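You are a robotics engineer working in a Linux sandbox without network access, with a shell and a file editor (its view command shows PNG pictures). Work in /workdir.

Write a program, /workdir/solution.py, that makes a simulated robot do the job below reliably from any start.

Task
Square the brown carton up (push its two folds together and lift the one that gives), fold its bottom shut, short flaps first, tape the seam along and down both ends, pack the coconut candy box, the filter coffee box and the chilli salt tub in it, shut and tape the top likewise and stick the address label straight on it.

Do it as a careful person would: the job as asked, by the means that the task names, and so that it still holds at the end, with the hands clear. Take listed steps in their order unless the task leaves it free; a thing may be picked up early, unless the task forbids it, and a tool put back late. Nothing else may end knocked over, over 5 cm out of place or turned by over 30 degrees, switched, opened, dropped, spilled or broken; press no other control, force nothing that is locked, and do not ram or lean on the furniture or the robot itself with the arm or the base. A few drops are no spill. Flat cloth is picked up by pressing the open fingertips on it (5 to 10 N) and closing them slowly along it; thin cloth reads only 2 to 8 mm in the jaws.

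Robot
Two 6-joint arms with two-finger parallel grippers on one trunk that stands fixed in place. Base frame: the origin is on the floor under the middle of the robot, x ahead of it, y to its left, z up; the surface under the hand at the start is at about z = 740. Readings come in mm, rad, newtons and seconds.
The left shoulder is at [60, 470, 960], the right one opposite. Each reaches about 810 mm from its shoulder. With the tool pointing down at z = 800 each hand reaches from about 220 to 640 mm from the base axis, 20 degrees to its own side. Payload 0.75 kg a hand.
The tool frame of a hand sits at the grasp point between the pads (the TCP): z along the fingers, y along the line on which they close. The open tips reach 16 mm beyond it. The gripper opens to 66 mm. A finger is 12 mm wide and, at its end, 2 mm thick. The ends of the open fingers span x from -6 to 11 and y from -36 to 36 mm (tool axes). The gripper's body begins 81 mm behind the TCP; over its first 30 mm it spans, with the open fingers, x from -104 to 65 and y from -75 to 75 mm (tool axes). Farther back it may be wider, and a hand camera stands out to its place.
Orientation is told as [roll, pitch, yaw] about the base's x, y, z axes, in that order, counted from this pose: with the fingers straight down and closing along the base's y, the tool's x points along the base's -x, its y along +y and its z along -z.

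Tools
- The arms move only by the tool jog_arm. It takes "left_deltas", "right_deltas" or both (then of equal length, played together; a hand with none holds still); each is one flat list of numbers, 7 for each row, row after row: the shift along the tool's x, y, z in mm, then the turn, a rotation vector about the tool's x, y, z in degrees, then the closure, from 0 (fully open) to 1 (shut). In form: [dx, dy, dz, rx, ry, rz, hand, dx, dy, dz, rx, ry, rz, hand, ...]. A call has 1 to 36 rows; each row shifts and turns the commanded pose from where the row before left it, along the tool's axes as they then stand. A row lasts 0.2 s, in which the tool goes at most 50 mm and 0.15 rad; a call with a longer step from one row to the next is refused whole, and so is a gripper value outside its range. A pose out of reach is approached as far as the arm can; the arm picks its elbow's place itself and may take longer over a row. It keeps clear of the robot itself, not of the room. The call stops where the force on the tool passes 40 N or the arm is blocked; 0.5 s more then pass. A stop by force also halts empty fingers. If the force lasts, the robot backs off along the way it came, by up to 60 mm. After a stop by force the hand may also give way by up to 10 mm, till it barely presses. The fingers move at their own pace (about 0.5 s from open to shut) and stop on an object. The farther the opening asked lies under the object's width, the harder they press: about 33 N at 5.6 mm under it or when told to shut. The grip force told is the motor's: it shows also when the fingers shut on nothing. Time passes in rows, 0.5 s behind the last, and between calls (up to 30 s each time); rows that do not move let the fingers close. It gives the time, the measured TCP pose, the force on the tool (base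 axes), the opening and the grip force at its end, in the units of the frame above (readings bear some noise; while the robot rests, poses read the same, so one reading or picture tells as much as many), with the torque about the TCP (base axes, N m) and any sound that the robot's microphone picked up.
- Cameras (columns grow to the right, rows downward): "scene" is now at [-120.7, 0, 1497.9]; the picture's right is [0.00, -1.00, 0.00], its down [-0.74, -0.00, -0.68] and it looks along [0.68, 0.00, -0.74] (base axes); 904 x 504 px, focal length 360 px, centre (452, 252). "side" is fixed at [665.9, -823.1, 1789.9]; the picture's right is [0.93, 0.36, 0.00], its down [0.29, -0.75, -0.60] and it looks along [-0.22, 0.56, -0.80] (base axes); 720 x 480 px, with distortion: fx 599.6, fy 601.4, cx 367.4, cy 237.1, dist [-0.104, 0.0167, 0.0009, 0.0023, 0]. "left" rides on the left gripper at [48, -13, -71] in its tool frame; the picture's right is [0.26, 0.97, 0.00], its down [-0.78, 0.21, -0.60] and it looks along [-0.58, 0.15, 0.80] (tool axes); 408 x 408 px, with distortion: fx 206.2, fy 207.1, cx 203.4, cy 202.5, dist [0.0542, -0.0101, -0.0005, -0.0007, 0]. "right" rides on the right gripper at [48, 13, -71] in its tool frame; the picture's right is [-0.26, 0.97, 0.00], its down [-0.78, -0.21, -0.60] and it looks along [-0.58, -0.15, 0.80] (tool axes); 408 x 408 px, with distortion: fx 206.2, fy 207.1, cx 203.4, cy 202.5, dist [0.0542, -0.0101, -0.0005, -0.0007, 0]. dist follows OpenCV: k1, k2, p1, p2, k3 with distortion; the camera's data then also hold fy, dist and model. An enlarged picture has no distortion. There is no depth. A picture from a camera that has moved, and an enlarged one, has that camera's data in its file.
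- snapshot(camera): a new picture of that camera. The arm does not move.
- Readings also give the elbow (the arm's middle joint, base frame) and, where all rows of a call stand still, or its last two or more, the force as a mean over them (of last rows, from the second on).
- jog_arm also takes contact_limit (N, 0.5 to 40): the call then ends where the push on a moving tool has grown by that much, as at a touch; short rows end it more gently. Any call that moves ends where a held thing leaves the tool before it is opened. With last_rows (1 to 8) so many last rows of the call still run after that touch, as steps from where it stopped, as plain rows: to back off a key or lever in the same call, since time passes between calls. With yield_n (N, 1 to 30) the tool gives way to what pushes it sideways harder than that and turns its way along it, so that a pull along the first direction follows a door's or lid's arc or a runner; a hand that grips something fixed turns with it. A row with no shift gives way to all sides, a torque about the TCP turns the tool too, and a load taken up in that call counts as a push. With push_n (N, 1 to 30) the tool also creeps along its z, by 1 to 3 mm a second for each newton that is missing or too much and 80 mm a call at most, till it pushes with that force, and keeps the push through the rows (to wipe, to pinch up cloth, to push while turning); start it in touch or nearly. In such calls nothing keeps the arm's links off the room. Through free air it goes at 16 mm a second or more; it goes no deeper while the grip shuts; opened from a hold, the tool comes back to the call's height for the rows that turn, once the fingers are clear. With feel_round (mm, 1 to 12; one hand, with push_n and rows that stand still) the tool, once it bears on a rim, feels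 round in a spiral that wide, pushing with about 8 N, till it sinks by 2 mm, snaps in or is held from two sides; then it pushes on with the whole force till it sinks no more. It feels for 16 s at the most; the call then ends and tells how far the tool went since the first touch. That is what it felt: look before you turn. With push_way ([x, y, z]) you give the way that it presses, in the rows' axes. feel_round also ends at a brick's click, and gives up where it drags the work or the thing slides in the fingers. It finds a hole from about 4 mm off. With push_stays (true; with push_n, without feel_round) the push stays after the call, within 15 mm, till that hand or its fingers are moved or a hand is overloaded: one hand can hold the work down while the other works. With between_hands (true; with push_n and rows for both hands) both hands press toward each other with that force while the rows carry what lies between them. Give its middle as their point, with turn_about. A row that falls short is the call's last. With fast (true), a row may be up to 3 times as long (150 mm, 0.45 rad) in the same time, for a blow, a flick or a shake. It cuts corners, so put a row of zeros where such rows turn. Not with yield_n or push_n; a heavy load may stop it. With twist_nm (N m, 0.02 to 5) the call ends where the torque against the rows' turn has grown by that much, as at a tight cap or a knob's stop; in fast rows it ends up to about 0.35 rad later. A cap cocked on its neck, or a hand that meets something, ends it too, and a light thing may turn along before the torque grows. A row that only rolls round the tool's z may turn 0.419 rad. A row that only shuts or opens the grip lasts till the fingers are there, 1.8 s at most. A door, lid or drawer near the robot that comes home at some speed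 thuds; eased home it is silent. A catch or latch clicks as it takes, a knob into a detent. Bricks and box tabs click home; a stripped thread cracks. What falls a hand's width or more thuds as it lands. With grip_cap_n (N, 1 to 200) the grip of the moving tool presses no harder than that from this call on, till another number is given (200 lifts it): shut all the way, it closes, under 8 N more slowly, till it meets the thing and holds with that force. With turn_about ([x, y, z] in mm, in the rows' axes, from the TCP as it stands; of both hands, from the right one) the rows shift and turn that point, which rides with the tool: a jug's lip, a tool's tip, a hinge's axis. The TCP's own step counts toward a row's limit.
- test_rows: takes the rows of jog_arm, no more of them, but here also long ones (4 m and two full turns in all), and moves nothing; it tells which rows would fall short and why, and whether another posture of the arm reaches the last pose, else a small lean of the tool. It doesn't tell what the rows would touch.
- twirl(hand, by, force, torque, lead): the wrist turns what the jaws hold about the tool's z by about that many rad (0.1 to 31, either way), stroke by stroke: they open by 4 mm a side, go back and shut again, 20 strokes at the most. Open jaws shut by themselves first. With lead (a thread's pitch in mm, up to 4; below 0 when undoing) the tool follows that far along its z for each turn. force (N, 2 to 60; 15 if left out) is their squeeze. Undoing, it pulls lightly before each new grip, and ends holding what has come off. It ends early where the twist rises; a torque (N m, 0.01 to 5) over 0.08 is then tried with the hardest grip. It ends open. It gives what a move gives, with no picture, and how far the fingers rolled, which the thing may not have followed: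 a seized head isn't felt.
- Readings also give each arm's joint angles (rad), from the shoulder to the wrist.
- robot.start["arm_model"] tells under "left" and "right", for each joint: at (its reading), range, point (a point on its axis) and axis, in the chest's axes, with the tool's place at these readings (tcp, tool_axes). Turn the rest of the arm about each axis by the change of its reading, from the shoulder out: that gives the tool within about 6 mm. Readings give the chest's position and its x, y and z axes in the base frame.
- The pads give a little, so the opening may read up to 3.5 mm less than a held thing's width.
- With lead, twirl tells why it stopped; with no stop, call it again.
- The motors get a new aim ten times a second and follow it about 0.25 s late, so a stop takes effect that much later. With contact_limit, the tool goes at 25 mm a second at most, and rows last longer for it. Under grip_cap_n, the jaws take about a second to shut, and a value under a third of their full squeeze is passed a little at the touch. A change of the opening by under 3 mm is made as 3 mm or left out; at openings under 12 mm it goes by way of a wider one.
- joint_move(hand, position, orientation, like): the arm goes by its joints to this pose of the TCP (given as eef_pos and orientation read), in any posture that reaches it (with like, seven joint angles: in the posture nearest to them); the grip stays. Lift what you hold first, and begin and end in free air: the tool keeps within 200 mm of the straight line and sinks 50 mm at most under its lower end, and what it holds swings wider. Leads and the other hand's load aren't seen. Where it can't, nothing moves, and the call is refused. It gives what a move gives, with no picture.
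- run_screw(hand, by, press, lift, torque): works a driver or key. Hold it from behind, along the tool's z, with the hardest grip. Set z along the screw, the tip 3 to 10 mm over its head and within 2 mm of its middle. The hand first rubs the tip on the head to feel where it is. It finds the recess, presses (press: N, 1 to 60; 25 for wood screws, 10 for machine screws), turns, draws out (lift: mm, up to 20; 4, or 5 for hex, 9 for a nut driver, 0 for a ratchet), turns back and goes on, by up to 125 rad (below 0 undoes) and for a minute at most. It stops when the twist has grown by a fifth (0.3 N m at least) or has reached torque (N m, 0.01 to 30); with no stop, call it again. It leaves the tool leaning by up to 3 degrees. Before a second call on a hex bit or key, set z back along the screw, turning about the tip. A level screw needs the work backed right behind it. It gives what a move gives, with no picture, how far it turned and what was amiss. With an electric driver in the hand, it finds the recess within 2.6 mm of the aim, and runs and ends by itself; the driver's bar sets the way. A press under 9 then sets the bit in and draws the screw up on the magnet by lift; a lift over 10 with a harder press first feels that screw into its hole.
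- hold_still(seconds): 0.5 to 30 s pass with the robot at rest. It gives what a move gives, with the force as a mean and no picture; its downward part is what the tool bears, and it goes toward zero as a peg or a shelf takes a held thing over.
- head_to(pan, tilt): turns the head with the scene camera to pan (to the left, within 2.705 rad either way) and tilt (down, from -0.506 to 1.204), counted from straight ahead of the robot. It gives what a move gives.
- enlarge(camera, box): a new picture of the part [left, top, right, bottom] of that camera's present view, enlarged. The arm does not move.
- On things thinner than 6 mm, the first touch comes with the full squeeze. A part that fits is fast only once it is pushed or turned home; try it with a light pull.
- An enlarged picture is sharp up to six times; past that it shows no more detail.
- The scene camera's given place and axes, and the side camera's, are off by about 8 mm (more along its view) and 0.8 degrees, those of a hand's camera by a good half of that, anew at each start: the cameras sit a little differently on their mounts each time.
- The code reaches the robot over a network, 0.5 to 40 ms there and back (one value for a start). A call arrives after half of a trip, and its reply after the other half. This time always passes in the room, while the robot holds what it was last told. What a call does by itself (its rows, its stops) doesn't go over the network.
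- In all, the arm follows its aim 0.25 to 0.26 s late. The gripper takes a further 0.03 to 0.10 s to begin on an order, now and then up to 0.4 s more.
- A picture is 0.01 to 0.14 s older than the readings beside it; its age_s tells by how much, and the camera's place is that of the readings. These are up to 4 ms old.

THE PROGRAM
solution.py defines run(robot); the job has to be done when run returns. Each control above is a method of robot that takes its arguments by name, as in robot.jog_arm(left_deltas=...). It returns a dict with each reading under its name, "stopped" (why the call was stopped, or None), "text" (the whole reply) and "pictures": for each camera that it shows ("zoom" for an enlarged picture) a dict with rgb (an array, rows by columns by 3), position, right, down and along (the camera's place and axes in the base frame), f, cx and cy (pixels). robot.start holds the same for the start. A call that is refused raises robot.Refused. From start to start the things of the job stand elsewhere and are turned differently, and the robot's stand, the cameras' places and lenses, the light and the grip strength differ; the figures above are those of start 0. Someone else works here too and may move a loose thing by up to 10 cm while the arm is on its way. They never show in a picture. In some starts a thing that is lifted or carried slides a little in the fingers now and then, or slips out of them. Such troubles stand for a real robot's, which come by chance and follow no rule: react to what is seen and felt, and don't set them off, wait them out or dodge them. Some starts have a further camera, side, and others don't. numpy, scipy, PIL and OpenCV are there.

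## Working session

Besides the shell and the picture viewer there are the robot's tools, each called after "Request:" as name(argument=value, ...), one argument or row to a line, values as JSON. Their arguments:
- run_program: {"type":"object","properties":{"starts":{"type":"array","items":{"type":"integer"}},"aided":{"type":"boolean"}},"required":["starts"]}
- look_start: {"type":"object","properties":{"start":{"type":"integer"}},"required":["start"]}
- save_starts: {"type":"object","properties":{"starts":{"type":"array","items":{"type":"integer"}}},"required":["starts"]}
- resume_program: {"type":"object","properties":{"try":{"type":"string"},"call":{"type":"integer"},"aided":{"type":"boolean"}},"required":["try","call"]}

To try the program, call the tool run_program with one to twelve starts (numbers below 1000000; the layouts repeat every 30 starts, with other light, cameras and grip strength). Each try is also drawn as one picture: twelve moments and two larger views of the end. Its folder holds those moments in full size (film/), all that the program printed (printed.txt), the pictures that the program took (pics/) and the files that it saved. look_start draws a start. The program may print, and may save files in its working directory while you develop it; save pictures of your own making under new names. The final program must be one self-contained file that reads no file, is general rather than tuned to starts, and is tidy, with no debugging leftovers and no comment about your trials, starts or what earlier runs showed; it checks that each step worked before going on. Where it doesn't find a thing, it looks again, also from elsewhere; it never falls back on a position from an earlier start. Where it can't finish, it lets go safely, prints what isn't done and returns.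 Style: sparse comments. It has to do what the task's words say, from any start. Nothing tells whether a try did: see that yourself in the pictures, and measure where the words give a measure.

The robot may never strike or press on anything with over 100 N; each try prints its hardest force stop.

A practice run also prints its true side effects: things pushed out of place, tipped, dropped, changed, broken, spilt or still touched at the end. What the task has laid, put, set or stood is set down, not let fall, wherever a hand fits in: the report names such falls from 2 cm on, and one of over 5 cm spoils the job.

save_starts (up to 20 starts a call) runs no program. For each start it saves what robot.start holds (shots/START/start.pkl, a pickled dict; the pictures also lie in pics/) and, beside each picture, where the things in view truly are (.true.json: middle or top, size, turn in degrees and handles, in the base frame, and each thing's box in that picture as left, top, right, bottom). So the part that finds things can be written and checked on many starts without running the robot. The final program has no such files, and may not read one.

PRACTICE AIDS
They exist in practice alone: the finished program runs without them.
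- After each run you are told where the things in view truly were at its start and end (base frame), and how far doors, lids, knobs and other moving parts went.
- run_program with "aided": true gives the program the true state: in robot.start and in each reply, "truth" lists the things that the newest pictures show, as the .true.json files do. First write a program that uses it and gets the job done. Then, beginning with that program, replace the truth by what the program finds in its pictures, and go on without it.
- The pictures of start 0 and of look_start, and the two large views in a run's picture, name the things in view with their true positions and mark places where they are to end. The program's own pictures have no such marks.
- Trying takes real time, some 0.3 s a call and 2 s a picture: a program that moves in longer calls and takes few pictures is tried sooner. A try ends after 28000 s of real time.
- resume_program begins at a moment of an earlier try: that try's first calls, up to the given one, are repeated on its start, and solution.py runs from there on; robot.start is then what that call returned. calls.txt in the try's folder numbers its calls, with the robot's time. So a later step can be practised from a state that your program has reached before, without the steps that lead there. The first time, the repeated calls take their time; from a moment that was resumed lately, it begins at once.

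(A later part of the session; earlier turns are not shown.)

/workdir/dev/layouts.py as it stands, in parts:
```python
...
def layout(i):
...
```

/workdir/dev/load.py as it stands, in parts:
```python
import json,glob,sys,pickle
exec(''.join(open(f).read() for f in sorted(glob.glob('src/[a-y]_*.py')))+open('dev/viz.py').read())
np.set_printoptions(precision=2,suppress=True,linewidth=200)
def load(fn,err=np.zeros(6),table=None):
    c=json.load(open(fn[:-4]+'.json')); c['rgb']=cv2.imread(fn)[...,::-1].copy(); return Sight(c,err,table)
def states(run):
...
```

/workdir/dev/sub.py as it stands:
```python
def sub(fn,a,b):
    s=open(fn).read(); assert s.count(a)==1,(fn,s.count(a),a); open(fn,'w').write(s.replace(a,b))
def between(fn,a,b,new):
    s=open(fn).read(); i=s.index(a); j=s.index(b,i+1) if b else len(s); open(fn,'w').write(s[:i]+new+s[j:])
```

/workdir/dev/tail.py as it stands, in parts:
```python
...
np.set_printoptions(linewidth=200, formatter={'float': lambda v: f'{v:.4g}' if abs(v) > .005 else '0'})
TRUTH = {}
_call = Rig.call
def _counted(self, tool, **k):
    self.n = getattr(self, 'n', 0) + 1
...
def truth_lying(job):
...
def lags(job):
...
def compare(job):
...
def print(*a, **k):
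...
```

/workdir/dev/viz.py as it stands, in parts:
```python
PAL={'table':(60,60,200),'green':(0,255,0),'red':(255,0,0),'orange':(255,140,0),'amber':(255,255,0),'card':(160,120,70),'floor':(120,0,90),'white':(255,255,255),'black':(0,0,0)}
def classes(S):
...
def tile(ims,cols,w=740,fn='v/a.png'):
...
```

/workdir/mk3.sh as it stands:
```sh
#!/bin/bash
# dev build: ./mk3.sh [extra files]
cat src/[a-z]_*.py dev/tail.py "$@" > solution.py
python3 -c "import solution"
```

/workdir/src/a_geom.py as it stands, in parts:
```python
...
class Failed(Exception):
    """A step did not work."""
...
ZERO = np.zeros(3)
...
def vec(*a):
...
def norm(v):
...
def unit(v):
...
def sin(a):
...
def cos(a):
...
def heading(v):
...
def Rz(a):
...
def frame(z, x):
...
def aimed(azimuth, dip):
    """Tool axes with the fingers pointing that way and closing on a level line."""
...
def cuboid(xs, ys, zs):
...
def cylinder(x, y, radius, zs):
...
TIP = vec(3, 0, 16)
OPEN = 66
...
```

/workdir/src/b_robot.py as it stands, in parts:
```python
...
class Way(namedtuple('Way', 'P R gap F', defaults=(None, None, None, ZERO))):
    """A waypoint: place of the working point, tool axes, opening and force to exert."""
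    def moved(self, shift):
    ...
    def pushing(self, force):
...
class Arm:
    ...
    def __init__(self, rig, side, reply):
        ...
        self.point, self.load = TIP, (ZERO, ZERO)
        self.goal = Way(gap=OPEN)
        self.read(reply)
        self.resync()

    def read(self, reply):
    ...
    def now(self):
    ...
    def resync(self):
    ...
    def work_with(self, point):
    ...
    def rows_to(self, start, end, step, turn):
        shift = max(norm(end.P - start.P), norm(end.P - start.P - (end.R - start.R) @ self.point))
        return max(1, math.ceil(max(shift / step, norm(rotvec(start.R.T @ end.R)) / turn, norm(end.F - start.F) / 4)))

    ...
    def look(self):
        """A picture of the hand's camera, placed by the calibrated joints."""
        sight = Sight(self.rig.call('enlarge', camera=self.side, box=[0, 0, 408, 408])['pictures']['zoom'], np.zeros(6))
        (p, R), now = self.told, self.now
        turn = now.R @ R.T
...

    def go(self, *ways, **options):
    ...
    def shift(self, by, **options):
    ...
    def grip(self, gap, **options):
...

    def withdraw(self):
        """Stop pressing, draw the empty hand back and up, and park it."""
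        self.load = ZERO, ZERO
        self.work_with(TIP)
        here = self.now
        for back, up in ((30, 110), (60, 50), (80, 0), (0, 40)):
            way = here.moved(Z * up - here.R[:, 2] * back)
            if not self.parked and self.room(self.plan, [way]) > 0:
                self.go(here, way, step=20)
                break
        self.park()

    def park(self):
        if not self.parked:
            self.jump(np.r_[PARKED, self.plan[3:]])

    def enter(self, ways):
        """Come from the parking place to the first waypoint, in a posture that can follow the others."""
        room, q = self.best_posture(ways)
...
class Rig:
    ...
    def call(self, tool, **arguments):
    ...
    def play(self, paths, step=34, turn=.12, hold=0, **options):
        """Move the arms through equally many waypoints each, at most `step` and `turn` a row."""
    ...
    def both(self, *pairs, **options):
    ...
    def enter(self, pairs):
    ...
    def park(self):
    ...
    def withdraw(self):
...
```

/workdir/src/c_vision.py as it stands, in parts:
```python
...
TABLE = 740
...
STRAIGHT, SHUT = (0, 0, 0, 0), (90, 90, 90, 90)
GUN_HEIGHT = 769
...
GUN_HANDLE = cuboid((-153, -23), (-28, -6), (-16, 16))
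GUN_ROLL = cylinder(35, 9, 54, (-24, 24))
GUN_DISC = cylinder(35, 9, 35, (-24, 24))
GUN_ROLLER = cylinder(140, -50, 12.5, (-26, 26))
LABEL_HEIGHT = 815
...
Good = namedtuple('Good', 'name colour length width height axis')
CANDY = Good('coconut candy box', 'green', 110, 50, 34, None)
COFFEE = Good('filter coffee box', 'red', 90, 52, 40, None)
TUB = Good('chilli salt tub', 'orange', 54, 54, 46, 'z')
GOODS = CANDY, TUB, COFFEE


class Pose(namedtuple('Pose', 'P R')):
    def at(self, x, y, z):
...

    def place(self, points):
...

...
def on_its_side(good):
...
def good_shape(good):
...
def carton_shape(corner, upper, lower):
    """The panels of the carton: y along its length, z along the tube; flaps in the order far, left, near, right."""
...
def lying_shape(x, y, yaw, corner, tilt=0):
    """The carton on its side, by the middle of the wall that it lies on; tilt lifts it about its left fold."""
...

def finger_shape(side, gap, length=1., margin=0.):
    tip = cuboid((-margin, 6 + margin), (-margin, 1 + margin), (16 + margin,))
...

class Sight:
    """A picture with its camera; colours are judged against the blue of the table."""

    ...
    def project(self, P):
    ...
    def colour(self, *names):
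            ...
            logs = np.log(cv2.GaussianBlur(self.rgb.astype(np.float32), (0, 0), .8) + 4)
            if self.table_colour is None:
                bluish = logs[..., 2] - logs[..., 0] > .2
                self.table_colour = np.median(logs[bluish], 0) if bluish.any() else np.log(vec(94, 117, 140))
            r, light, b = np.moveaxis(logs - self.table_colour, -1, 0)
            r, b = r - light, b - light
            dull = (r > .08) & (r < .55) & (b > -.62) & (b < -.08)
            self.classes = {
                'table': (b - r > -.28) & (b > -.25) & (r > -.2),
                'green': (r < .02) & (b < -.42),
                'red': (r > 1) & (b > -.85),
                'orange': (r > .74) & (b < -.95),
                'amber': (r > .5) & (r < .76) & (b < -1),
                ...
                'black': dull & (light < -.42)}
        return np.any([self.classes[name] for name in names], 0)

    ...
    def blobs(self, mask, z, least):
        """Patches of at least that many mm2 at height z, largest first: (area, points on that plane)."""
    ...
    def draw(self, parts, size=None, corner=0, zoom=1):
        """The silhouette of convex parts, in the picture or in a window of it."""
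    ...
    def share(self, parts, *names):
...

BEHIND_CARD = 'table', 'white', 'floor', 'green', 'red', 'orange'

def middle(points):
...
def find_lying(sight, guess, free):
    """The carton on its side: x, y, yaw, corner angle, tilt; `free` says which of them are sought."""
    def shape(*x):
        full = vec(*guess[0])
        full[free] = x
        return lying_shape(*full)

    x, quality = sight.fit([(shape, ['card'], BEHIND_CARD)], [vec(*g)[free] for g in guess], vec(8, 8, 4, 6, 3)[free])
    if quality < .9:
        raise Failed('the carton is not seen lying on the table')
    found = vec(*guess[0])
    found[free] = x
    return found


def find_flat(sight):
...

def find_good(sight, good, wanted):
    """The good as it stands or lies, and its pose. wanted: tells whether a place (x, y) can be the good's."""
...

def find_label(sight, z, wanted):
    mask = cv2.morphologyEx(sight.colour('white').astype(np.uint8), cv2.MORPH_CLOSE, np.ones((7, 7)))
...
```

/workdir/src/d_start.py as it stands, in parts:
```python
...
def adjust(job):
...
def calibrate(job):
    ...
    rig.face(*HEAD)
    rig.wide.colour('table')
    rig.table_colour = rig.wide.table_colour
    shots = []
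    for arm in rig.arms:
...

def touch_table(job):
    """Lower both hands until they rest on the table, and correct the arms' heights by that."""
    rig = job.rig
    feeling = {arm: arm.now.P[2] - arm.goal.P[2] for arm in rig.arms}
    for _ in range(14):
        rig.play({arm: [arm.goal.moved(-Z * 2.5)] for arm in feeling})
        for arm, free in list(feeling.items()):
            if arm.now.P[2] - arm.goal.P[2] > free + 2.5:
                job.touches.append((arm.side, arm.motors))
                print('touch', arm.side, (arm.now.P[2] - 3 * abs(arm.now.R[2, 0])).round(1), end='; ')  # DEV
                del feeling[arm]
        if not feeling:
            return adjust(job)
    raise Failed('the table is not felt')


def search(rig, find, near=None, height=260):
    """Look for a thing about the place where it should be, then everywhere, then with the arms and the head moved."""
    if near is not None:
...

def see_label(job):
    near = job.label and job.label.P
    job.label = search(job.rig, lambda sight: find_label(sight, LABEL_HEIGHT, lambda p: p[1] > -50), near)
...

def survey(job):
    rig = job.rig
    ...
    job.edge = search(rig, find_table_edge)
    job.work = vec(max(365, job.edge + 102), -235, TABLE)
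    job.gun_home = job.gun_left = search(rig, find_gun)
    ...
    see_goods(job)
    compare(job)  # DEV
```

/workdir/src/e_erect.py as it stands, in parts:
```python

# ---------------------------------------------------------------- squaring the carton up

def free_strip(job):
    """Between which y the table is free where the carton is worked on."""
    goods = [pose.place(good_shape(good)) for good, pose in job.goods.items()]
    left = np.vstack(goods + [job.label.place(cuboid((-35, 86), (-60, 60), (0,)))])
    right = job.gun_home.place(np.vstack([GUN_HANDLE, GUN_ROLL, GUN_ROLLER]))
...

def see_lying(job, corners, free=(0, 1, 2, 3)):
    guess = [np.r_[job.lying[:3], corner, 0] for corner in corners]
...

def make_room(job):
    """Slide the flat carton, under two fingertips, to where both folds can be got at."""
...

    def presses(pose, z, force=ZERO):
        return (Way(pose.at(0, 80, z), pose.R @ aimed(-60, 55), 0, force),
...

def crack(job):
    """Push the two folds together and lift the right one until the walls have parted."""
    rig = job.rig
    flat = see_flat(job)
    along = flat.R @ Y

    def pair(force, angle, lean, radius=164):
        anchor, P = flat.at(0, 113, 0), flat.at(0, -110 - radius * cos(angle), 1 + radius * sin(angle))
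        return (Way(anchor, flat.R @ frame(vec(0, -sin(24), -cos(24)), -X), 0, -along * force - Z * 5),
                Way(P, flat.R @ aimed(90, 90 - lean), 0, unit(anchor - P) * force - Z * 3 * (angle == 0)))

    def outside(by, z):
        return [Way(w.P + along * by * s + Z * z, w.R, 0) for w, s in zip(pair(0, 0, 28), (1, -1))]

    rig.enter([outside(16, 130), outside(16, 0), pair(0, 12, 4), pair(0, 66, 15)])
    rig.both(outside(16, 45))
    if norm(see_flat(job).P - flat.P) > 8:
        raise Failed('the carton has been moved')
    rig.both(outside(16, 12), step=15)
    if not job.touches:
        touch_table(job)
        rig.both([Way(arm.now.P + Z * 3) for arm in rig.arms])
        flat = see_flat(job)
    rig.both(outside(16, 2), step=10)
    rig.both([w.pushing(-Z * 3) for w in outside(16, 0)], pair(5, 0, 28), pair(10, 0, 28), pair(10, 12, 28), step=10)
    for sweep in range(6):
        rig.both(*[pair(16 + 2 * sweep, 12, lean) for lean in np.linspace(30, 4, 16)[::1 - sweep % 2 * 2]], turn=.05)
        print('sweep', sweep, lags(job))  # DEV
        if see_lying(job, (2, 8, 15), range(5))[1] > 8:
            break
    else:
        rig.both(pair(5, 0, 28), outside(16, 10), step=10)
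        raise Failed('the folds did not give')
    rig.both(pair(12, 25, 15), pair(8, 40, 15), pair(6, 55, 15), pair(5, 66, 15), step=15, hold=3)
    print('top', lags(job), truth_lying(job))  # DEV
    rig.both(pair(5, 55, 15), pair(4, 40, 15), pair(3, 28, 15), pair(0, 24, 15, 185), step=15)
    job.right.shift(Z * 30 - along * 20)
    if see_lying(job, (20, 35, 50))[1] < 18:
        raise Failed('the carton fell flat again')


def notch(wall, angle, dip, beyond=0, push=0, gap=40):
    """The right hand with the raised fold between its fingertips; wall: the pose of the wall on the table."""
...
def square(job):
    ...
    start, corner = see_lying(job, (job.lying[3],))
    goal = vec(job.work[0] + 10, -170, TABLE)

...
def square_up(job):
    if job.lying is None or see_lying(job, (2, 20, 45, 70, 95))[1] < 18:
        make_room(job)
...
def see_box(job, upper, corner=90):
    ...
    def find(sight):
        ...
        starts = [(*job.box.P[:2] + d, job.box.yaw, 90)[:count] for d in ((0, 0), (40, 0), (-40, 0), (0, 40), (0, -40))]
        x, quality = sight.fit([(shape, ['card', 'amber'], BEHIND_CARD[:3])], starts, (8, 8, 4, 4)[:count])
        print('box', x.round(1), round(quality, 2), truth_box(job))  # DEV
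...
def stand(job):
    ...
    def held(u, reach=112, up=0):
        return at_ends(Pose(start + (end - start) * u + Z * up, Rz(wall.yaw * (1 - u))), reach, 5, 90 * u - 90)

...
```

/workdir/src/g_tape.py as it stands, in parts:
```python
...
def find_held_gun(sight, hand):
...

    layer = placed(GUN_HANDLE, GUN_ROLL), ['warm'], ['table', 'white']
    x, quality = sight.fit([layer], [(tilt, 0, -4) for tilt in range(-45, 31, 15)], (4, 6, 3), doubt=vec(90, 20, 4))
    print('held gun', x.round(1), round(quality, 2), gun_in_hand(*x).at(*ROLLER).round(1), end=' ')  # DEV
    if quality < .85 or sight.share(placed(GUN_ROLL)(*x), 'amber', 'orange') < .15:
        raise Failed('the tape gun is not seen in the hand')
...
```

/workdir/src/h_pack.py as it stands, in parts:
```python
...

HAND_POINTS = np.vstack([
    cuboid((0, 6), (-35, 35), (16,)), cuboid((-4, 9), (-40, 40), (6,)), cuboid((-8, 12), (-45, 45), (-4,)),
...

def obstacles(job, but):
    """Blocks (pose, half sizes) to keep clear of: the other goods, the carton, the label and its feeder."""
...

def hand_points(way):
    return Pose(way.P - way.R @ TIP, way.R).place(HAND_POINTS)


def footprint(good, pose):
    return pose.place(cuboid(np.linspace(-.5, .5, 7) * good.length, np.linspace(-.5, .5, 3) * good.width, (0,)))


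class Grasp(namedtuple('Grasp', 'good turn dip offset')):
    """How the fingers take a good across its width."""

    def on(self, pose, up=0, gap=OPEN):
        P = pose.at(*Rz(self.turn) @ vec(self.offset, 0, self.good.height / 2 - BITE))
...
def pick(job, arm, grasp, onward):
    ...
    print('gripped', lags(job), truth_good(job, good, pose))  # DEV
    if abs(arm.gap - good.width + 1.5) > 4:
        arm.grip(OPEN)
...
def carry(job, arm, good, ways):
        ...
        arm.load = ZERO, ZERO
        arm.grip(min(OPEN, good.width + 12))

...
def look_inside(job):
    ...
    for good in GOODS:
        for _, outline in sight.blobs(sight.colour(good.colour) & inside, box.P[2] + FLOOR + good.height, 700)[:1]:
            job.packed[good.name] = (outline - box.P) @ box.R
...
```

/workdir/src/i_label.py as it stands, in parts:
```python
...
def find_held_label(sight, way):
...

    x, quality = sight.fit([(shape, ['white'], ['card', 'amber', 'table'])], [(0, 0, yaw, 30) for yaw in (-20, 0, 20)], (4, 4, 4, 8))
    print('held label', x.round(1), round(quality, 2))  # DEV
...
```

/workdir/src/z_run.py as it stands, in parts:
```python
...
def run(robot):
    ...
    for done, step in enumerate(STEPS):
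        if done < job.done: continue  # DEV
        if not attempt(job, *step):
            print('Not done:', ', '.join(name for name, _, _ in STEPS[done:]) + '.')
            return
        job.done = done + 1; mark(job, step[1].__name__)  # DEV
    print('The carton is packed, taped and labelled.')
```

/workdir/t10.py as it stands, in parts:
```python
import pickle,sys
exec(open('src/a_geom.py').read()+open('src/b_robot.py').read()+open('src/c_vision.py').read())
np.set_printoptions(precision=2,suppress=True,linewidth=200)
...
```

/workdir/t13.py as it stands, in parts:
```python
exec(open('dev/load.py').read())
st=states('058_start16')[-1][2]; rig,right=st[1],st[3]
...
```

```bash
cd /workdir; cat > /tmp/e.py <<'E'
exec(open('dev/sub.py').read())
f='src/c_vision.py'
sub(f,"TUB = Good('chilli salt tub', 'orange',","TUB = Good('chilli salt tub', 'card',")
sub(f,'''class Sight:
''','''def find_table_colour(rgb):
    """The table is the bluest thing in view."""
    logs = np.log(cv2.GaussianBlur(rgb.astype(np.float32), (0, 0), 1.5) + 4).reshape(-1, 3)
    logs = logs[logs[:, 2] > np.percentile(logs[:, 2], 80) - .6]
    blue = logs[:, 2] - logs[:, 0]
    return np.median(logs[blue > np.percentile(blue, 97) - .15], 0)


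class Sight:
''')
between(f,"            if self.table_colour is None:","        return np.any([self.classes",'''            r, light, b = np.moveaxis(logs - self.table_colour, -1, 0)
            r, b = r - light, b - light
            red = (r > .72) & (b > -.34 - r / 2)
            white = (self.rgb.min(2) > 235) | (light > .25) & (b - r < -.28) & (r > .08) & (r < .4) & (b > -.36)
            card = ~red & ((r > .36) & (b < np.where(light > -.5, -.45, -.64)) | (light > .15) & (r > .15) & (b < -.36))
            self.classes = {'table': ~white & (b - r > -.28) & (b > -.25) & (r > -.2), 'green': (r < .02) & (b < -.42),
                            'red': red, 'white': white, 'card': card, 'orange': card & (r > .74) & (b < -.95)}
''')
sub(f,"BEHIND_CARD = 'table', 'white', 'floor', 'green', 'red', 'orange'","BEHIND_CARD = 'table', 'white', 'green', 'red'")
between(f,"def find_good(","def find_label(",'''def find_good(sight, good, carton):
    """The good as it stands or lies outside the carton, and its pose."""
    hidden = cv2.dilate(sight.draw(carton), np.ones((11, 11))) > 0
    mask = cv2.morphologyEx((sight.colour(good.colour) & ~hidden).astype(np.uint8), cv2.MORPH_CLOSE, np.ones((5, 5)))
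    options = []
    for area, outline in sight.blobs(mask, TABLE + good.height / 2, .4 * good.length * good.width):
        if area > 3 * good.length * good.width or good.axis and sight.share([outline], 'orange') < .03:
            continue
        patch = sight.draw([outline])
        for form, bonus in ((good, .02), (on_its_side(good), 0)):
            starts = [(*middle(outline), yaw) for yaw in range(0, 180, 180 if form.axis == 'z' else 30)]
            pose, quality = fit_good(sight, form, starts, TABLE, ['table'])
            drawn = sight.draw([pose.place(good_shape(form))])
            common = (patch * drawn).sum()
            options.append((quality * common / patch.sum() * (common / drawn.sum()) ** .4 + bonus, form, pose))
    quality, form, pose = max(options, key=lambda o: o[0], default=(0, None, None))
    print('good', good.colour, vec(*[o[0] for o in options]).round(2), end=' ')  # DEV
    if quality < .72:
        raise Failed(f'the {good.name} is not seen')
    return form, pose


def find_gun(sight):
    def pose(x, y, yaw):
        return Pose(vec(x, y, GUN_HEIGHT) - Rz(yaw) @ vec(35, 9, 0), Rz(yaw))

    def layer(part, own, others):
        return lambda *x: [pose(*x).place(part)], own, others

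    layers = [layer(GUN_HANDLE, ['red'], ['table']), layer(GUN_ROLL, ['card', 'red'], ['table']), layer(GUN_DISC, ['red'], ['card'])]
    for area, outline in sight.blobs(sight.colour('red'), GUN_HEIGHT + 24, 1500):
        if area < 5000 and sight.share([cylinder(*middle(outline), 52, (GUN_HEIGHT + 24,))], 'card') > .3:
            x, quality = sight.fit(layers, [(*middle(outline), yaw) for yaw in range(-60, 91, 15)], (6, 6, 4))
            if quality > .85 and sight.share(layers[0][0](*x), 'red') > .25:
                return pose(*x)
    raise Failed('the tape gun is not seen')


''')
sub(f,"GUN_DISC = cylinder(35, 9, 35, (-24, 24))","GUN_DISC = cylinder(35, 9, 33, (24,))")
f='src/b_robot.py'
sub(f,"""        self.goal = Way(gap=OPEN)
        self.read(reply)""","""        self.goal = Way(gap=OPEN)
        self.table_colour = find_table_colour(reply['pictures'][side]['rgb'])
        self.read(reply)""")
sub(f,"""        sight = Sight(self.rig.call('enlarge', camera=self.side, box=[0, 0, 408, 408])['pictures']['zoom'], np.zeros(6))
""","""        picture = self.rig.call('enlarge', camera=self.side, box=[0, 0, 408, 408])['pictures']['zoom']
        sight = Sight(picture, np.zeros(6), self.table_colour)
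""")
sub('src/d_start.py',"""    rig.wide.colour('table')
    rig.table_colour = rig.wide.table_colour
""","""    rig.table_colour = find_table_colour(rig.wide.rgb)
""")
sub('src/e_erect.py',"['card', 'amber'], BEHIND_CARD[:3]","['card'], BEHIND_CARD[:2]")
sub('src/g_tape.py',"['warm'], ['table', 'white']","['card', 'red'], ['table', 'white']")
sub('src/g_tape.py',"sight.share(placed(GUN_ROLL)(*x), 'amber', 'orange') < .15","sight.share(placed(GUN_ROLL)(*x), 'card') < .15")
sub('src/i_label.py',"['card', 'amber', 'table']","['card', 'table']")
sub('src/h_pack.py',"sight.colour(good.colour) & inside","sight.colour('orange' if good.axis else good.colour) & inside")
sub('dev/load.py',"return Sight(c,err,table)","return Sight(c,err,find_table_colour(c['rgb']) if table is None else table)")
sub('dev/viz.py',"PAL={'table':(60,60,200),'green':(0,255,0),'red':(255,0,0),'orange':(255,140,0),'amber':(255,255,0),'card':(160,120,70),'floor':(120,0,90),'white':(255,255,255),'black':(0,0,0)}","PAL={'table':(60,60,200),'green':(0,255,0),'red':(255,0,0),'card':(160,120,70),'orange':(255,140,0),'white':(255,255,255)}")
E
python3 /tmp/e.py
cat > /tmp/c3.py <<'E'
exec(open('dev/load.py').read())
ims=[]
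for i in map(int,sys.argv[1:]):
    S=load(f'shots/{i}/pics/000_scene.png'); c=classes(S)
    u=S.project(vec(450,-80,740)).astype(int); x=int(np.clip(u[0]-215,0,904-430)); y=int(np.clip(u[1]-130,0,504-240))
    ims+=[S.rgb[y:y+240,x:x+430],c[y:y+240,x:x+430]]
tile(ims,4,w=380)
E
python3 /tmp/c3.py 112 114 127 115 126 139 108 103
cat > /tmp/c5.py <<'E'
exec(open('dev/load.py').read())
bad=0
for i in list(range(30))+list(range(100,140)):
    o=[]
    for cam in ('scene','left','right'):
        S=load(f'shots/{i}/pics/000_{cam}.png'); t=S.table_colour
        o.append((np.exp(t).round(),round(t[2]-t[0],2),round(S.colour('table').mean(),2)))
    if min(x[2] for x in o)<.1 or min(x[1] for x in o)<.25: print(i,o)
E
python3 /tmp/c5.py
```

```text
5 [(array([115., 135., 153.], dtype=float32), np.float32(0.28), np.float64(0.1)), (array([ 90., 110., 127.], dtype=float32), np.float32(0.35), np.float64(0.36)), (array([109., 120., 130.], dtype=float32), np.float32(0.18), np.float64(0.29))]
21 [(array([108., 132., 154.], dtype=float32), np.float32(0.35), np.float64(0.09)), (array([115., 139., 162.], dtype=float32), np.float32(0.35), np.float64(0.3)), (array([114., 139., 163.], dtype=float32), np.float32(0.36), np.float64(0.26))]
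26 [(array([117., 148., 173.], dtype=float32), np.float32(0.4), np.float64(0.15)), (array([136., 154., 175.], dtype=float32), np.float32(0.25), np.float64(0.23)), (array([134., 149., 169.], dtype=float32), np.float32(0.23), np.float64(0.25))]
27 [(array([100., 126., 141.], dtype=float32), np.float32(0.34), np.float64(0.09)), (array([ 91., 109., 125.], dtype=float32), np.float32(0.32), np.float64(0.35)), (array([ 96., 115., 130.], dtype=float32), np.float32(0.31), np.float64(0.18))]
29 [(array([ 87., 109., 134.], dtype=float32), np.float32(0.43), np.float64(0.08)), (array([ 88., 115., 140.], dtype=float32), np.float32(0.46), np.float64(0.27)), (array([ 91., 118., 149.], dtype=float32), np.float32(0.49), np.float64(0.21))]
115 [(array([144., 159., 178.], dtype=float32), np.float32(0.21), np.float64(0.12)), (array([119., 137., 159.], dtype=float32), np.float32(0.29), np.float64(0.36)), (array([112., 129., 149.], dtype=float32), np.float32(0.29), np.float64(0.17))]
131 [(array([120., 153., 177.], dtype=float32), np.float32(0.39), np.float64(0.09)), (array([103., 134., 158.], dtype=float32), np.float32(0.43), np.float64(0.24)), (array([112., 143., 165.], dtype=float32), np.float32(0.38), np.float64(0.16))]
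```

View /workdir/v/a.png

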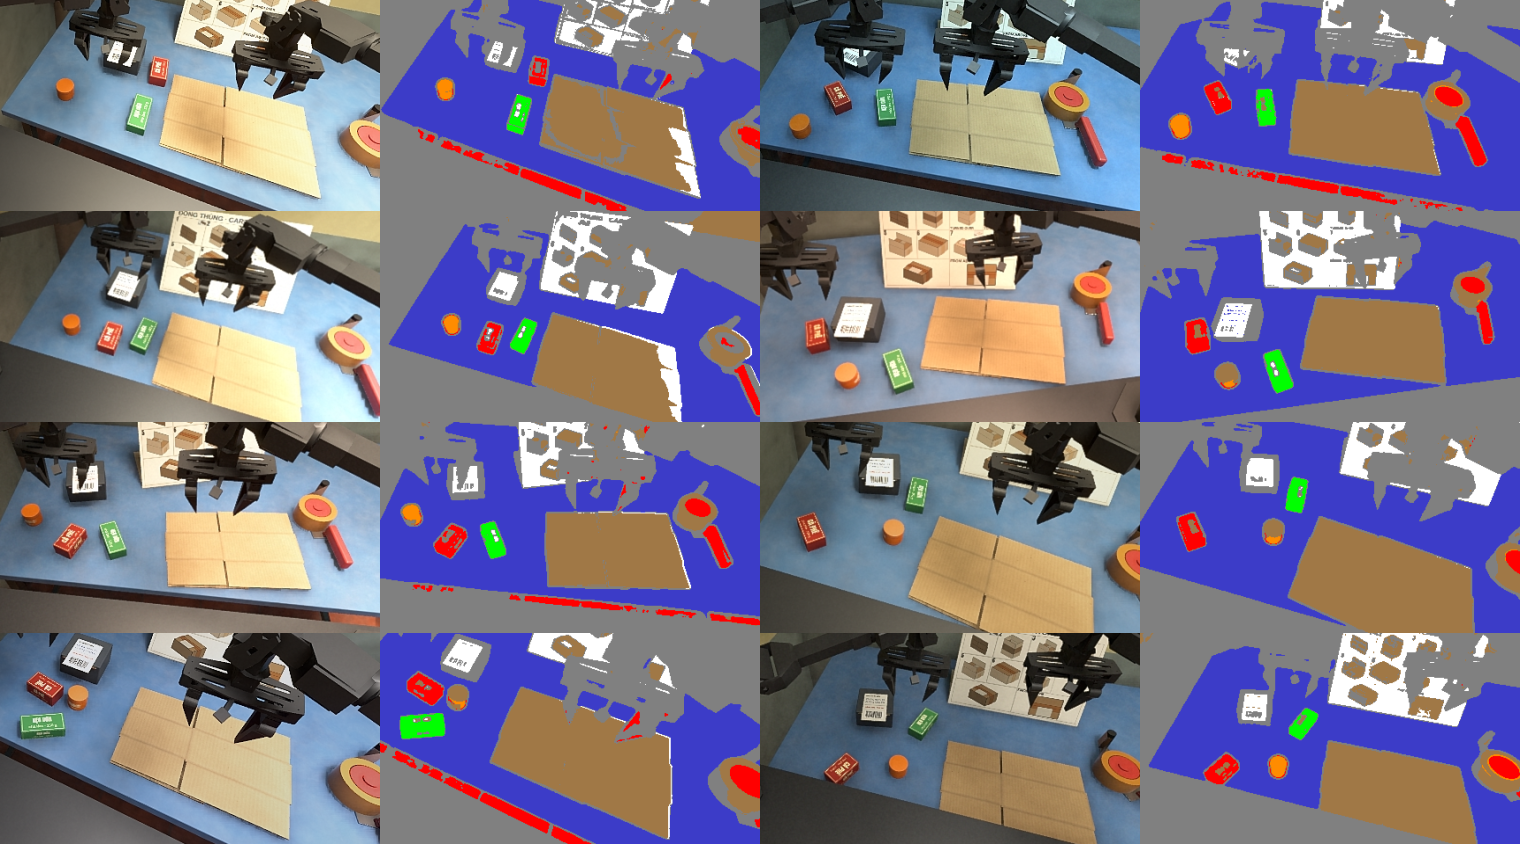

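```bash
cd /workdir; sed -n 944,947p runs/068_start17/solution.py; sed -n 132,137p runs/068_start17/calls.txt | cut -c1-330; python3 mont.py v/a.png 2 700 runs/068_start17/fail137c.png runs/068_start17/fail98c.png runs/068_start0/fail253c.png runs/068_start0/fail253i.png
```

```text
        flat = see_flat(job)
    rig.both(outside(16, 2), step=10)
    rig.both([w.pushing(-Z * 3) for w in outside(16, 0)], pair(5, 0, 28), pair(10, 0, 28), pair(10, 12, 28), step=10)
    for sweep in range(6):
132 141.9 s jog_arm
133 141.9 s enlarge
134 143.3 s jog_arm
135 144.1 s jog_arm
136 145.6 s jog_arm
137 145.6 s snapshot
```

View /workdir/v/a.png

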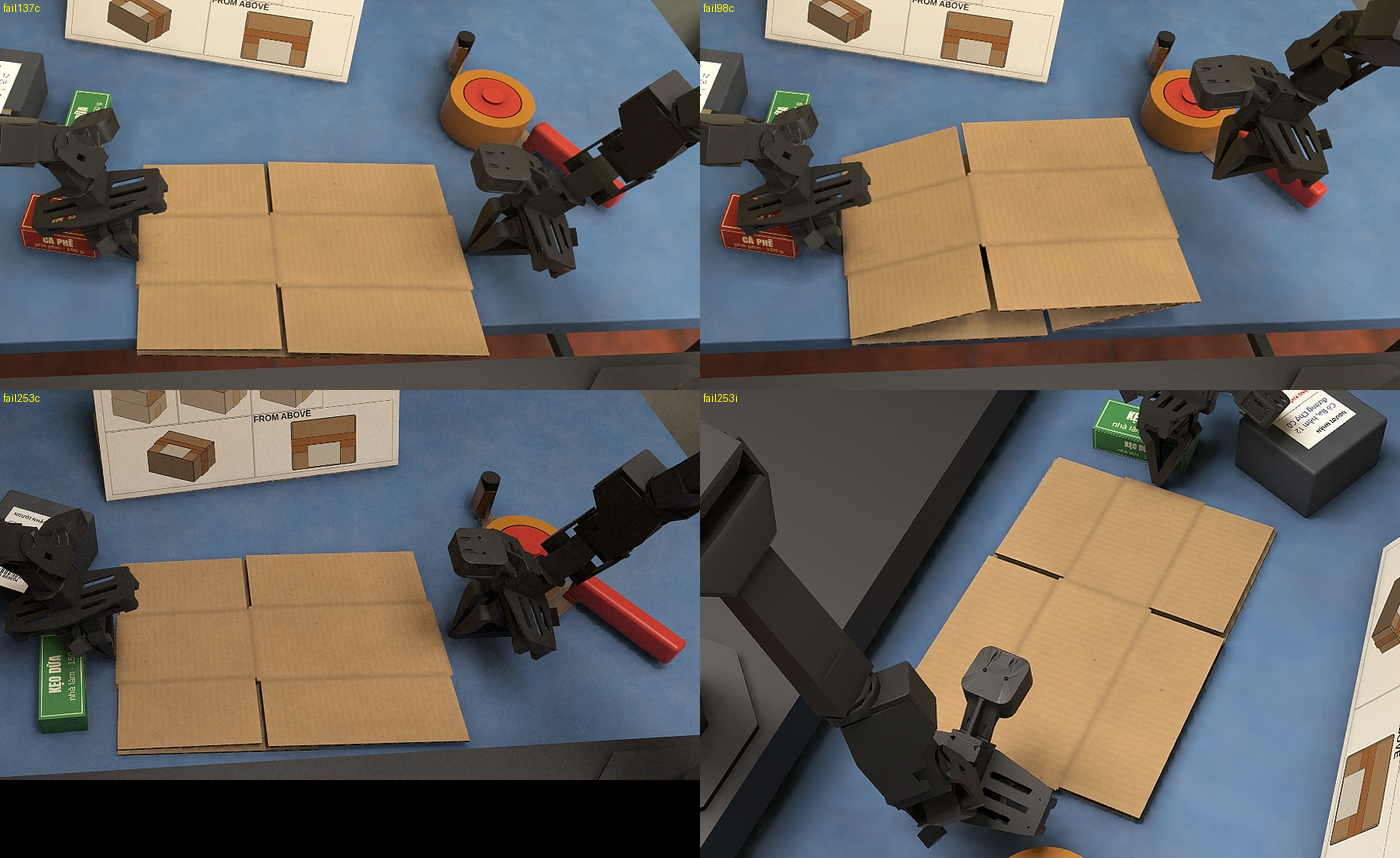

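```bash
cd /workdir; cat > /tmp/e.py <<'E'
exec(open('dev/sub.py').read())
f='src/c_vision.py'
sub(f,"red = (r > .72) & (b > -.34 - r / 2)","red = (r > .55) & (b > np.interp(r, (.55, .72, 1.4), (-.42, -.7, -1.04)))")
sub(f,"BEHIND_CARD = 'table', 'white', 'green', 'red'\n\n\n","")
sub(f,"""        full = vec(*guess[0])
        full[free] = x
        return lying_shape(*full)

    x, quality = sight.fit([(shape, ['card'], BEHIND_CARD)], [vec(*g)[free] for g in guess], vec(8, 8, 4, 6, 3)[free])
    if quality < .9:
        raise Failed('the carton is not seen lying on the table')
    found = vec(*guess[0])
    found[free] = x
    return found
""","""        return lying_shape(*filled(x))

    x, quality = sight.fit([(shape, ['card'], ['table'])], [vec(*g)[free] for g in guess], vec(8, 8, 4, 6, 3)[free])
    print(f'q{quality:.2f}', end=' ')  # DEV
    if quality < .9:
        raise Failed('the carton is not seen lying on the table')
    return filled(x)
""")
sub(f,"""are sought.\"\"\"
    def shape(*x):""","""are sought.\"\"\"
    def filled(x):
        full = vec(*guess[0])
        full[free] = x
        full[3] = np.clip(full[3], 0, 137)
        return full

    def shape(*x):""")
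sub(f,"""class Pose(""","""HAND_BODY = np.vstack([cuboid((-37, 20), range(-75, 76, 30), (-75, -97)), cuboid((-100, -70), (-22, 22), (-94,)),
                       cuboid((-113, 60), (-22, 22), (-117,)), cuboid((60,), (0,), (-75,)), cuboid((-35, 35), (-35, 35), (-140, -200))])
FINGER_SECTIONS = (0, 6, 2, 16), (-4, 9, 7, 6), (-8, 12, 12, -4), (-17, 20, 22, -27), (-27, 27, 26, -50)


class Pose(""")
sub(f,"""def finger_shape(""","""def hand_points(way):
    fingers = [cuboid((back, front), vec(-1, 1) * (way.gap / 2 + thick), (z,)) for back, front, thick, z in FINGER_SECTIONS]
    return Pose(way.P - way.R @ TIP, way.R).place(np.vstack([*fingers, HAND_BODY]))


def clearance(points, blocks):
    \"\"\"How near the points come to the blocks (pose, half sizes).\"\"\"
    beyond = [np.abs((points - pose.P) @ pose.R) - half for pose, half in blocks]
    return min((np.linalg.norm(np.maximum(d, 0), axis=1) + np.minimum(d.max(1), 0)).min() for d in beyond)


def finger_shape(""")
sub(f,"""GOODS = CANDY, TUB, COFFEE


HAND_BODY""","""GOODS = CANDY, TUB, COFFEE

HAND_BODY""")
f='src/h_pack.py'
between(f,"HAND_POINTS =","BITE,","")
between(f,"def obstacles(","def footprint(","")
f='src/d_start.py'
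between(f,"def touch_table(","def search(",'''def touch_table(job):
    """Lower both hands until they rest on the table, and correct the arms' heights by that."""
    rig = job.rig
    heights = {arm: [arm.now.P[2]] for arm in rig.arms}
    for _ in range(14):
        rig.play({arm: [arm.goal.moved(-Z * 2.5)] for arm in heights})
        for arm, zs in list(heights.items()):
            zs.append(arm.now.P[2])
            if len(zs) > 3 and zs[-4] - zs[-1] < 2.2:
                job.touches.append((arm.side, arm.motors))
                print('touch', arm.side, vec(*zs).round(1), 'aim', arm.goal.P[2].round(1), end='; ')  # DEV
                del heights[arm]
        if not heights:
            return adjust(job)
    raise Failed('the table is not felt')


''')
between(f,"def see_label(","def survey(",'''def obstacles(job, but=None):
    """Blocks to keep clear of: goods, the label and its feeder, the tape gun and the standing carton."""
    gun, label = job.gun_home, job.label
    blocks = [(pose, vec(*good[2:5]) / 2) for good, pose in job.goods.items() if good != but]
    blocks += [(label, vec(58, 39, 4)), (Pose(label.at(26, 0, -35), label.R), vec(61, 62, 38)),
               (Pose(gun.at(35, 9, 0), np.eye(3)), vec(54, 54, 26)), (Pose(gun.at(0, -25, 0), gun.R), vec(155, 22, 18))]
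    return blocks + [(job.box, vec(88, 118, 135))] * bool(job.box)


def see_flat(job):
    x, y, yaw = search(job.rig, find_flat)
    job.lying = vec(x, y, yaw, 2, 0)
    return Pose(vec(x, y, TABLE), Rz(yaw))


def see_label(job):
    near = job.label and job.label.P
    job.label = search(job.rig, lambda sight: find_label(sight, LABEL_HEIGHT, lambda p: p[1] > -50), near)
    return job.label


def see_goods(job):
    """Look for the goods that are not packed yet."""
    carton = job.box.place(carton_shape(90, STRAIGHT, SHUT)) if job.box else lying_shape(*job.lying)
    known = {good.name: pose.P for good, pose in job.goods.items()}
    job.goods = dict(search(job.rig, lambda sight: find_good(sight, good, carton), known.get(good.name))
                     for good in GOODS if good.name not in job.packed)


''')
sub(f,"""    see_label(job)
    see_goods(job)""","""    see_flat(job)
    see_label(job)
    see_goods(job)""")
sub(f,"job.edge + 102","job.edge + 96")
sub(f,"    compare(job)  # DEV","    compare(job); print('edge', job.edge)  # DEV")
f='src/e_erect.py'
between(f,"def free_strip(","def see_lying(","")
between(f,"def make_room(","    def presses(",'''def at_folds(flat, force, angle, lean, radius=164):
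    """The left fingertips at the left fold, the right ones at the right fold when its wall has risen by that angle."""
    anchor, P = flat.at(0, 113, 0), flat.at(0, -110 - radius * cos(angle), 1 + radius * sin(angle))
    return (Way(anchor, flat.R @ frame(vec(0, -sin(24), -cos(24)), -X), 0, flat.R @ vec(0, -force, -8)),
            Way(P, flat.R @ aimed(90, 90 - lean), 0, unit(anchor - P) * force - Z * 3 * (angle == 0)))


def beside_folds(flat, by, z):
    return [Way(w.P + flat.R @ vec(0, by * s, z), w.R, 0) for w, s in zip(at_folds(flat, 0, 0, 28), (1, -1))]


def roomiest_place(job):
    def worth(P):
        flat = Pose(P, np.eye(3))
        outline = flat.place(cuboid(range(-131, 132, 26), (113, -274), (5,)))
        room = clearance(np.vstack([outline, *map(hand_points, beside_folds(flat, 12, 0))]), obstacles(job))
        return min(room, 20) - abs(P[1] + 110) / 20 - P[0] / 10

    xs = np.linspace(job.work[0] + 10, max(job.work[0] + 10, 420), 4)
    return max((vec(x, y, TABLE) for x in xs for y in range(-200, -59, 5)), key=worth)


def make_room(job):
    """Slide the flat carton, under two fingertips, to where both folds can be got at."""
    rig, goal = job.rig, roomiest_place(job)
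    print('goal', goal, [round(clearance(hand_points(w), obstacles(job))) for w in beside_folds(Pose(goal, np.eye(3)), 12, 0)])  # DEV

''')
between(f,"def crack(","def notch(",'''def crack(job):
    """Push the two folds together and lift the right one until the walls have parted."""
    rig, left = job.rig, job.left
    flat = see_flat(job)

    def pairs(*stages):
        return [at_folds(flat, *stage) for stage in stages]

    rig.enter([beside_folds(flat, 14, 130), beside_folds(flat, 14, 0), *pairs((0, 12, 4), (0, 66, 15))])
    rig.both(beside_folds(flat, 14, 45))
    if norm(see_flat(job).P - flat.P) > 8:
        raise Failed('the carton has been moved')
    rig.both(beside_folds(flat, 14, 12), step=15)
    if not job.touches:
        touch_table(job)
        rig.both([Way(arm.now.P + Z * 3) for arm in rig.arms])
        flat = see_flat(job)
    rig.both(beside_folds(flat, 12, 2), [way.pushing(-Z * 4) for way in beside_folds(flat, 12, 0)],
             *pairs((0, 0, 28), (10, 0, 28)), step=4)
    print('pushed', lags(job))  # DEV
    rig.both(*pairs((10, 12, 28)), step=10)
    for sweep in range(6):
        rig.both(*pairs(*[(16 + 2 * sweep, 12, lean) for lean in np.linspace(30, 4, 16)[::1 - sweep % 2 * 2]]), turn=.05)
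        print('sweep', sweep, lags(job))  # DEV
        if left.now.P[1] < left.goal.P[1] - 18:
            break
        if see_lying(job, (2, 8, 15), range(5))[1] > 8:
            rig.both(*pairs((12, 25, 15), (8, 40, 15), (6, 55, 15), (5, 66, 15)), step=15, hold=8)
            print('top', lags(job), truth_lying(job))  # DEV
            rig.both(*pairs((5, 55, 15), (4, 40, 15), (3, 28, 15), (0, 24, 15, 185)), step=15)
            job.right.shift(flat.R @ vec(0, -20, 30))
            if see_lying(job, (2, 20, 35, 50))[1] < CRACKED:
                raise Failed('the carton fell flat again')
            return
    rig.both(*pairs((5, 0, 28)), beside_folds(flat, 14, 10), step=10)
    raise Failed('the folds did not give')


''')
sub(f,"carton up\n\ndef see_lying","carton up\n\nCRACKED = 10\n\n\ndef see_lying")
sub(f,"(2, 20, 45, 70, 95))[1] < 18","(2, 20, 45, 70, 95))[1] < CRACKED")
sub(f,"if job.lying is None or see_lying","if not job.tries or see_lying")
sub(f,"goal = vec(job.work[0] + 10, -170, TABLE)","goal = vec(job.work[0] + 10, -220, TABLE)")
sub(f,"['card'], BEHIND_CARD[:2]","['card'], ['table']")
sub(f,"Rz(wall.yaw * (1 - u))), reach, 5, 90 * u - 90)","Rz(wall.yaw * (1 - u))), reach, 5, 90 * u - 90)")
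f='src/b_robot.py'
sub(f,"norm(end.F - start.F) / 4)))","norm(end.F - start.F) / min(4, .4 * step))))")
between(f,"    def withdraw(self):\n        \"\"\"Stop","    def park(self):",'''    def withdraw(self):
        """Stop pressing, draw the empty hand back and up, and park it."""
        self.load = ZERO, ZERO
        self.work_with(TIP)
        if self.parked:
            return
        here = self.now
        for back, up in ((30, 110), (60, 50), (80, 0), (0, 40)):
            way = here.moved(Z * up - here.R[:, 2] * back)
            if self.room(self.plan, [here, way]) > 0:
                self.go(here, way, step=20)
                break
        else:
            self.rig.call('jog_arm', **{self.side + '_deltas': [0, 0, -20, 0, 0, 0, 1 - here.gap / OPEN] * 4})
            self.resync()
        self.park()

''')
sub('src/z_run.py',"""    print('The carton is packed""","""    print('The carton is packed""")
sub('src/z_run.py',"        if done < job.done: continue  # DEV\n","        if done < job.done: continue  # DEV\n        if done >= LAST: return  # DEV\n")
sub('dev/tail.py',"TRUTH = {}\n","TRUTH = {}\nLAST = 99\n")
E
python3 /tmp/e.py; echo "LAST = 3" > dev/l3.py; ./mk3.sh dev/l3.py
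cat > /tmp/c6.py <<'E'
exec(open('dev/load.py').read())
exec(open('dev/layouts.py').read().split("if __name__")[0])
import builtins,time
G={}
for i in list(range(30))+list(range(100,140)):
    S=load(f'shots/{i}/pics/000_scene.png'); T=layout(i); o=[]
    print=lambda *a,**k:None
    try: fl=find_flat(S); sh=lying_shape(*fl,2)
    except Failed: o.append('NOFLAT'); sh=[]
    for g in GOODS:
        try:
            form,p=find_good(S,g,sh); e=norm((p.P-T[g.name]['centre'])[:2])
            if form!=g or e>30: o.append(f'{g.colour} form {form==g} err {e:.0f}')
        except Failed:
            u=S.project(vec(*T[g.name]['centre'])) if g.name in T else None
            o.append(f'no {g.colour}')
    try: p=find_gun(S); G[i%30]=(*p.P[:2].round(),round(heading(p.R[:,0])))
    except Failed: o.append('nogun')
    print=builtins.print
    if o: print(i,*o,end=' | ')
print(); print({k:tuple(map(int,v)) for k,v in sorted(G.items())})
E
time python3 /tmp/c6.py
```

```text
5 green form False err 19 | 8 green form False err 9 | 11 card form True err 32 | 18 green form False err 6 red form True err 722 | 25 card form False err 9 | 26 green form True err 35 card form True err 30 | 108 green form False err 3 | 113 green form True err 37 card form True err 38 red form True err 34 | 118 green form True err 37 card form True err 38 red form True err 40 | 125 green form False err 13 | 130 green form False err 10 | 134 green form False err 9 | 138 green form False err 9 | 
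{0: (408, -482, 33), 1: (429, -554, 9), 2: (485, -523, 33), 3: (534, -440, 2), 4: (504, -518, -5), 5: (526, -541, -15), 6: (535, -460, 6), 7: (461, -535, 4), 8: (478, -473, 9), 9: (466, -500, 13), 10: (489, -487, 10), 11: (575, -530, 2), 12: (384, -525, 10), 13: (432, -553, 29), 14: (444, -486, 9), 15: (477, -477, 7), 16: (478, -533, 10), 17: (524, -512, 28), 18: (458, -429, 10), 19: (436, -535, 13), 20: (555, -486, 11), 21: (464, -541, 8), 22: (469, -539, 9), 23: (499, -508, 8), 24: (507, -414, 4), 25: (482, -527, -16), 26: (456, -536, 9), 27: (549, -497, -15), 28: (479, -476, 5), 29: (507, -485, 16)}
real	1m4.003s
user	1m2.697s
sys	0m1.152s
```

```bash
cd /workdir; cat > /tmp/e.py <<'E'
exec(open('dev/sub.py').read())
f='src/c_vision.py'
sub(f,"((good, .02), (on_its_side(good), 0))","((good, 0), (on_its_side(good), -.1))")
sub(f,'''def find_good(sight, good, carton):
    """The good as it stands or lies outside the carton, and its pose."""
    hidden = cv2.dilate(sight.draw(carton), np.ones((11, 11))) > 0''','''def find_good(sight, good, ignored):
    """The good as it stands or lies, and its pose."""
    hidden = cv2.dilate(sight.draw(ignored), np.ones((11, 11))) > 0''')
f='src/d_start.py'
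sub(f,"""    known = {good.name""","""    ignored = [*carton, job.gun_home.place(np.vstack([GUN_HANDLE, GUN_ROLL]))]
    known = {good.name""")
sub(f,"find_good(sight, good, carton)","find_good(sight, good, ignored)")
f='src/h_pack.py'
sub(f,"    if abs(arm.gap - good.width + 1.5) > 4:","    if min(abs(arm.gap + 1.5 - size) for size in (good.width, good.height)) > 4:")
sub(f,"arm.grip(min(OPEN, good.width + 12))","arm.grip(min(OPEN, max(arm.gap, good.width) + 12))")
E
python3 /tmp/e.py; ./mk3.sh dev/l3.py
cat > dev/lg.sh <<'E'
#!/bin/bash
# lg.sh RUN [grep pattern] : print logs of a run
for d in /workdir/runs/$1_start*; do echo "=== ${d##*/}"; grep -E "${2:-.}" $d/log.txt | sed -e 's/np.float32//g' | cut -c1-${3:-230}; done
E
chmod +x dev/lg.sh
```

```text
(no output)
```

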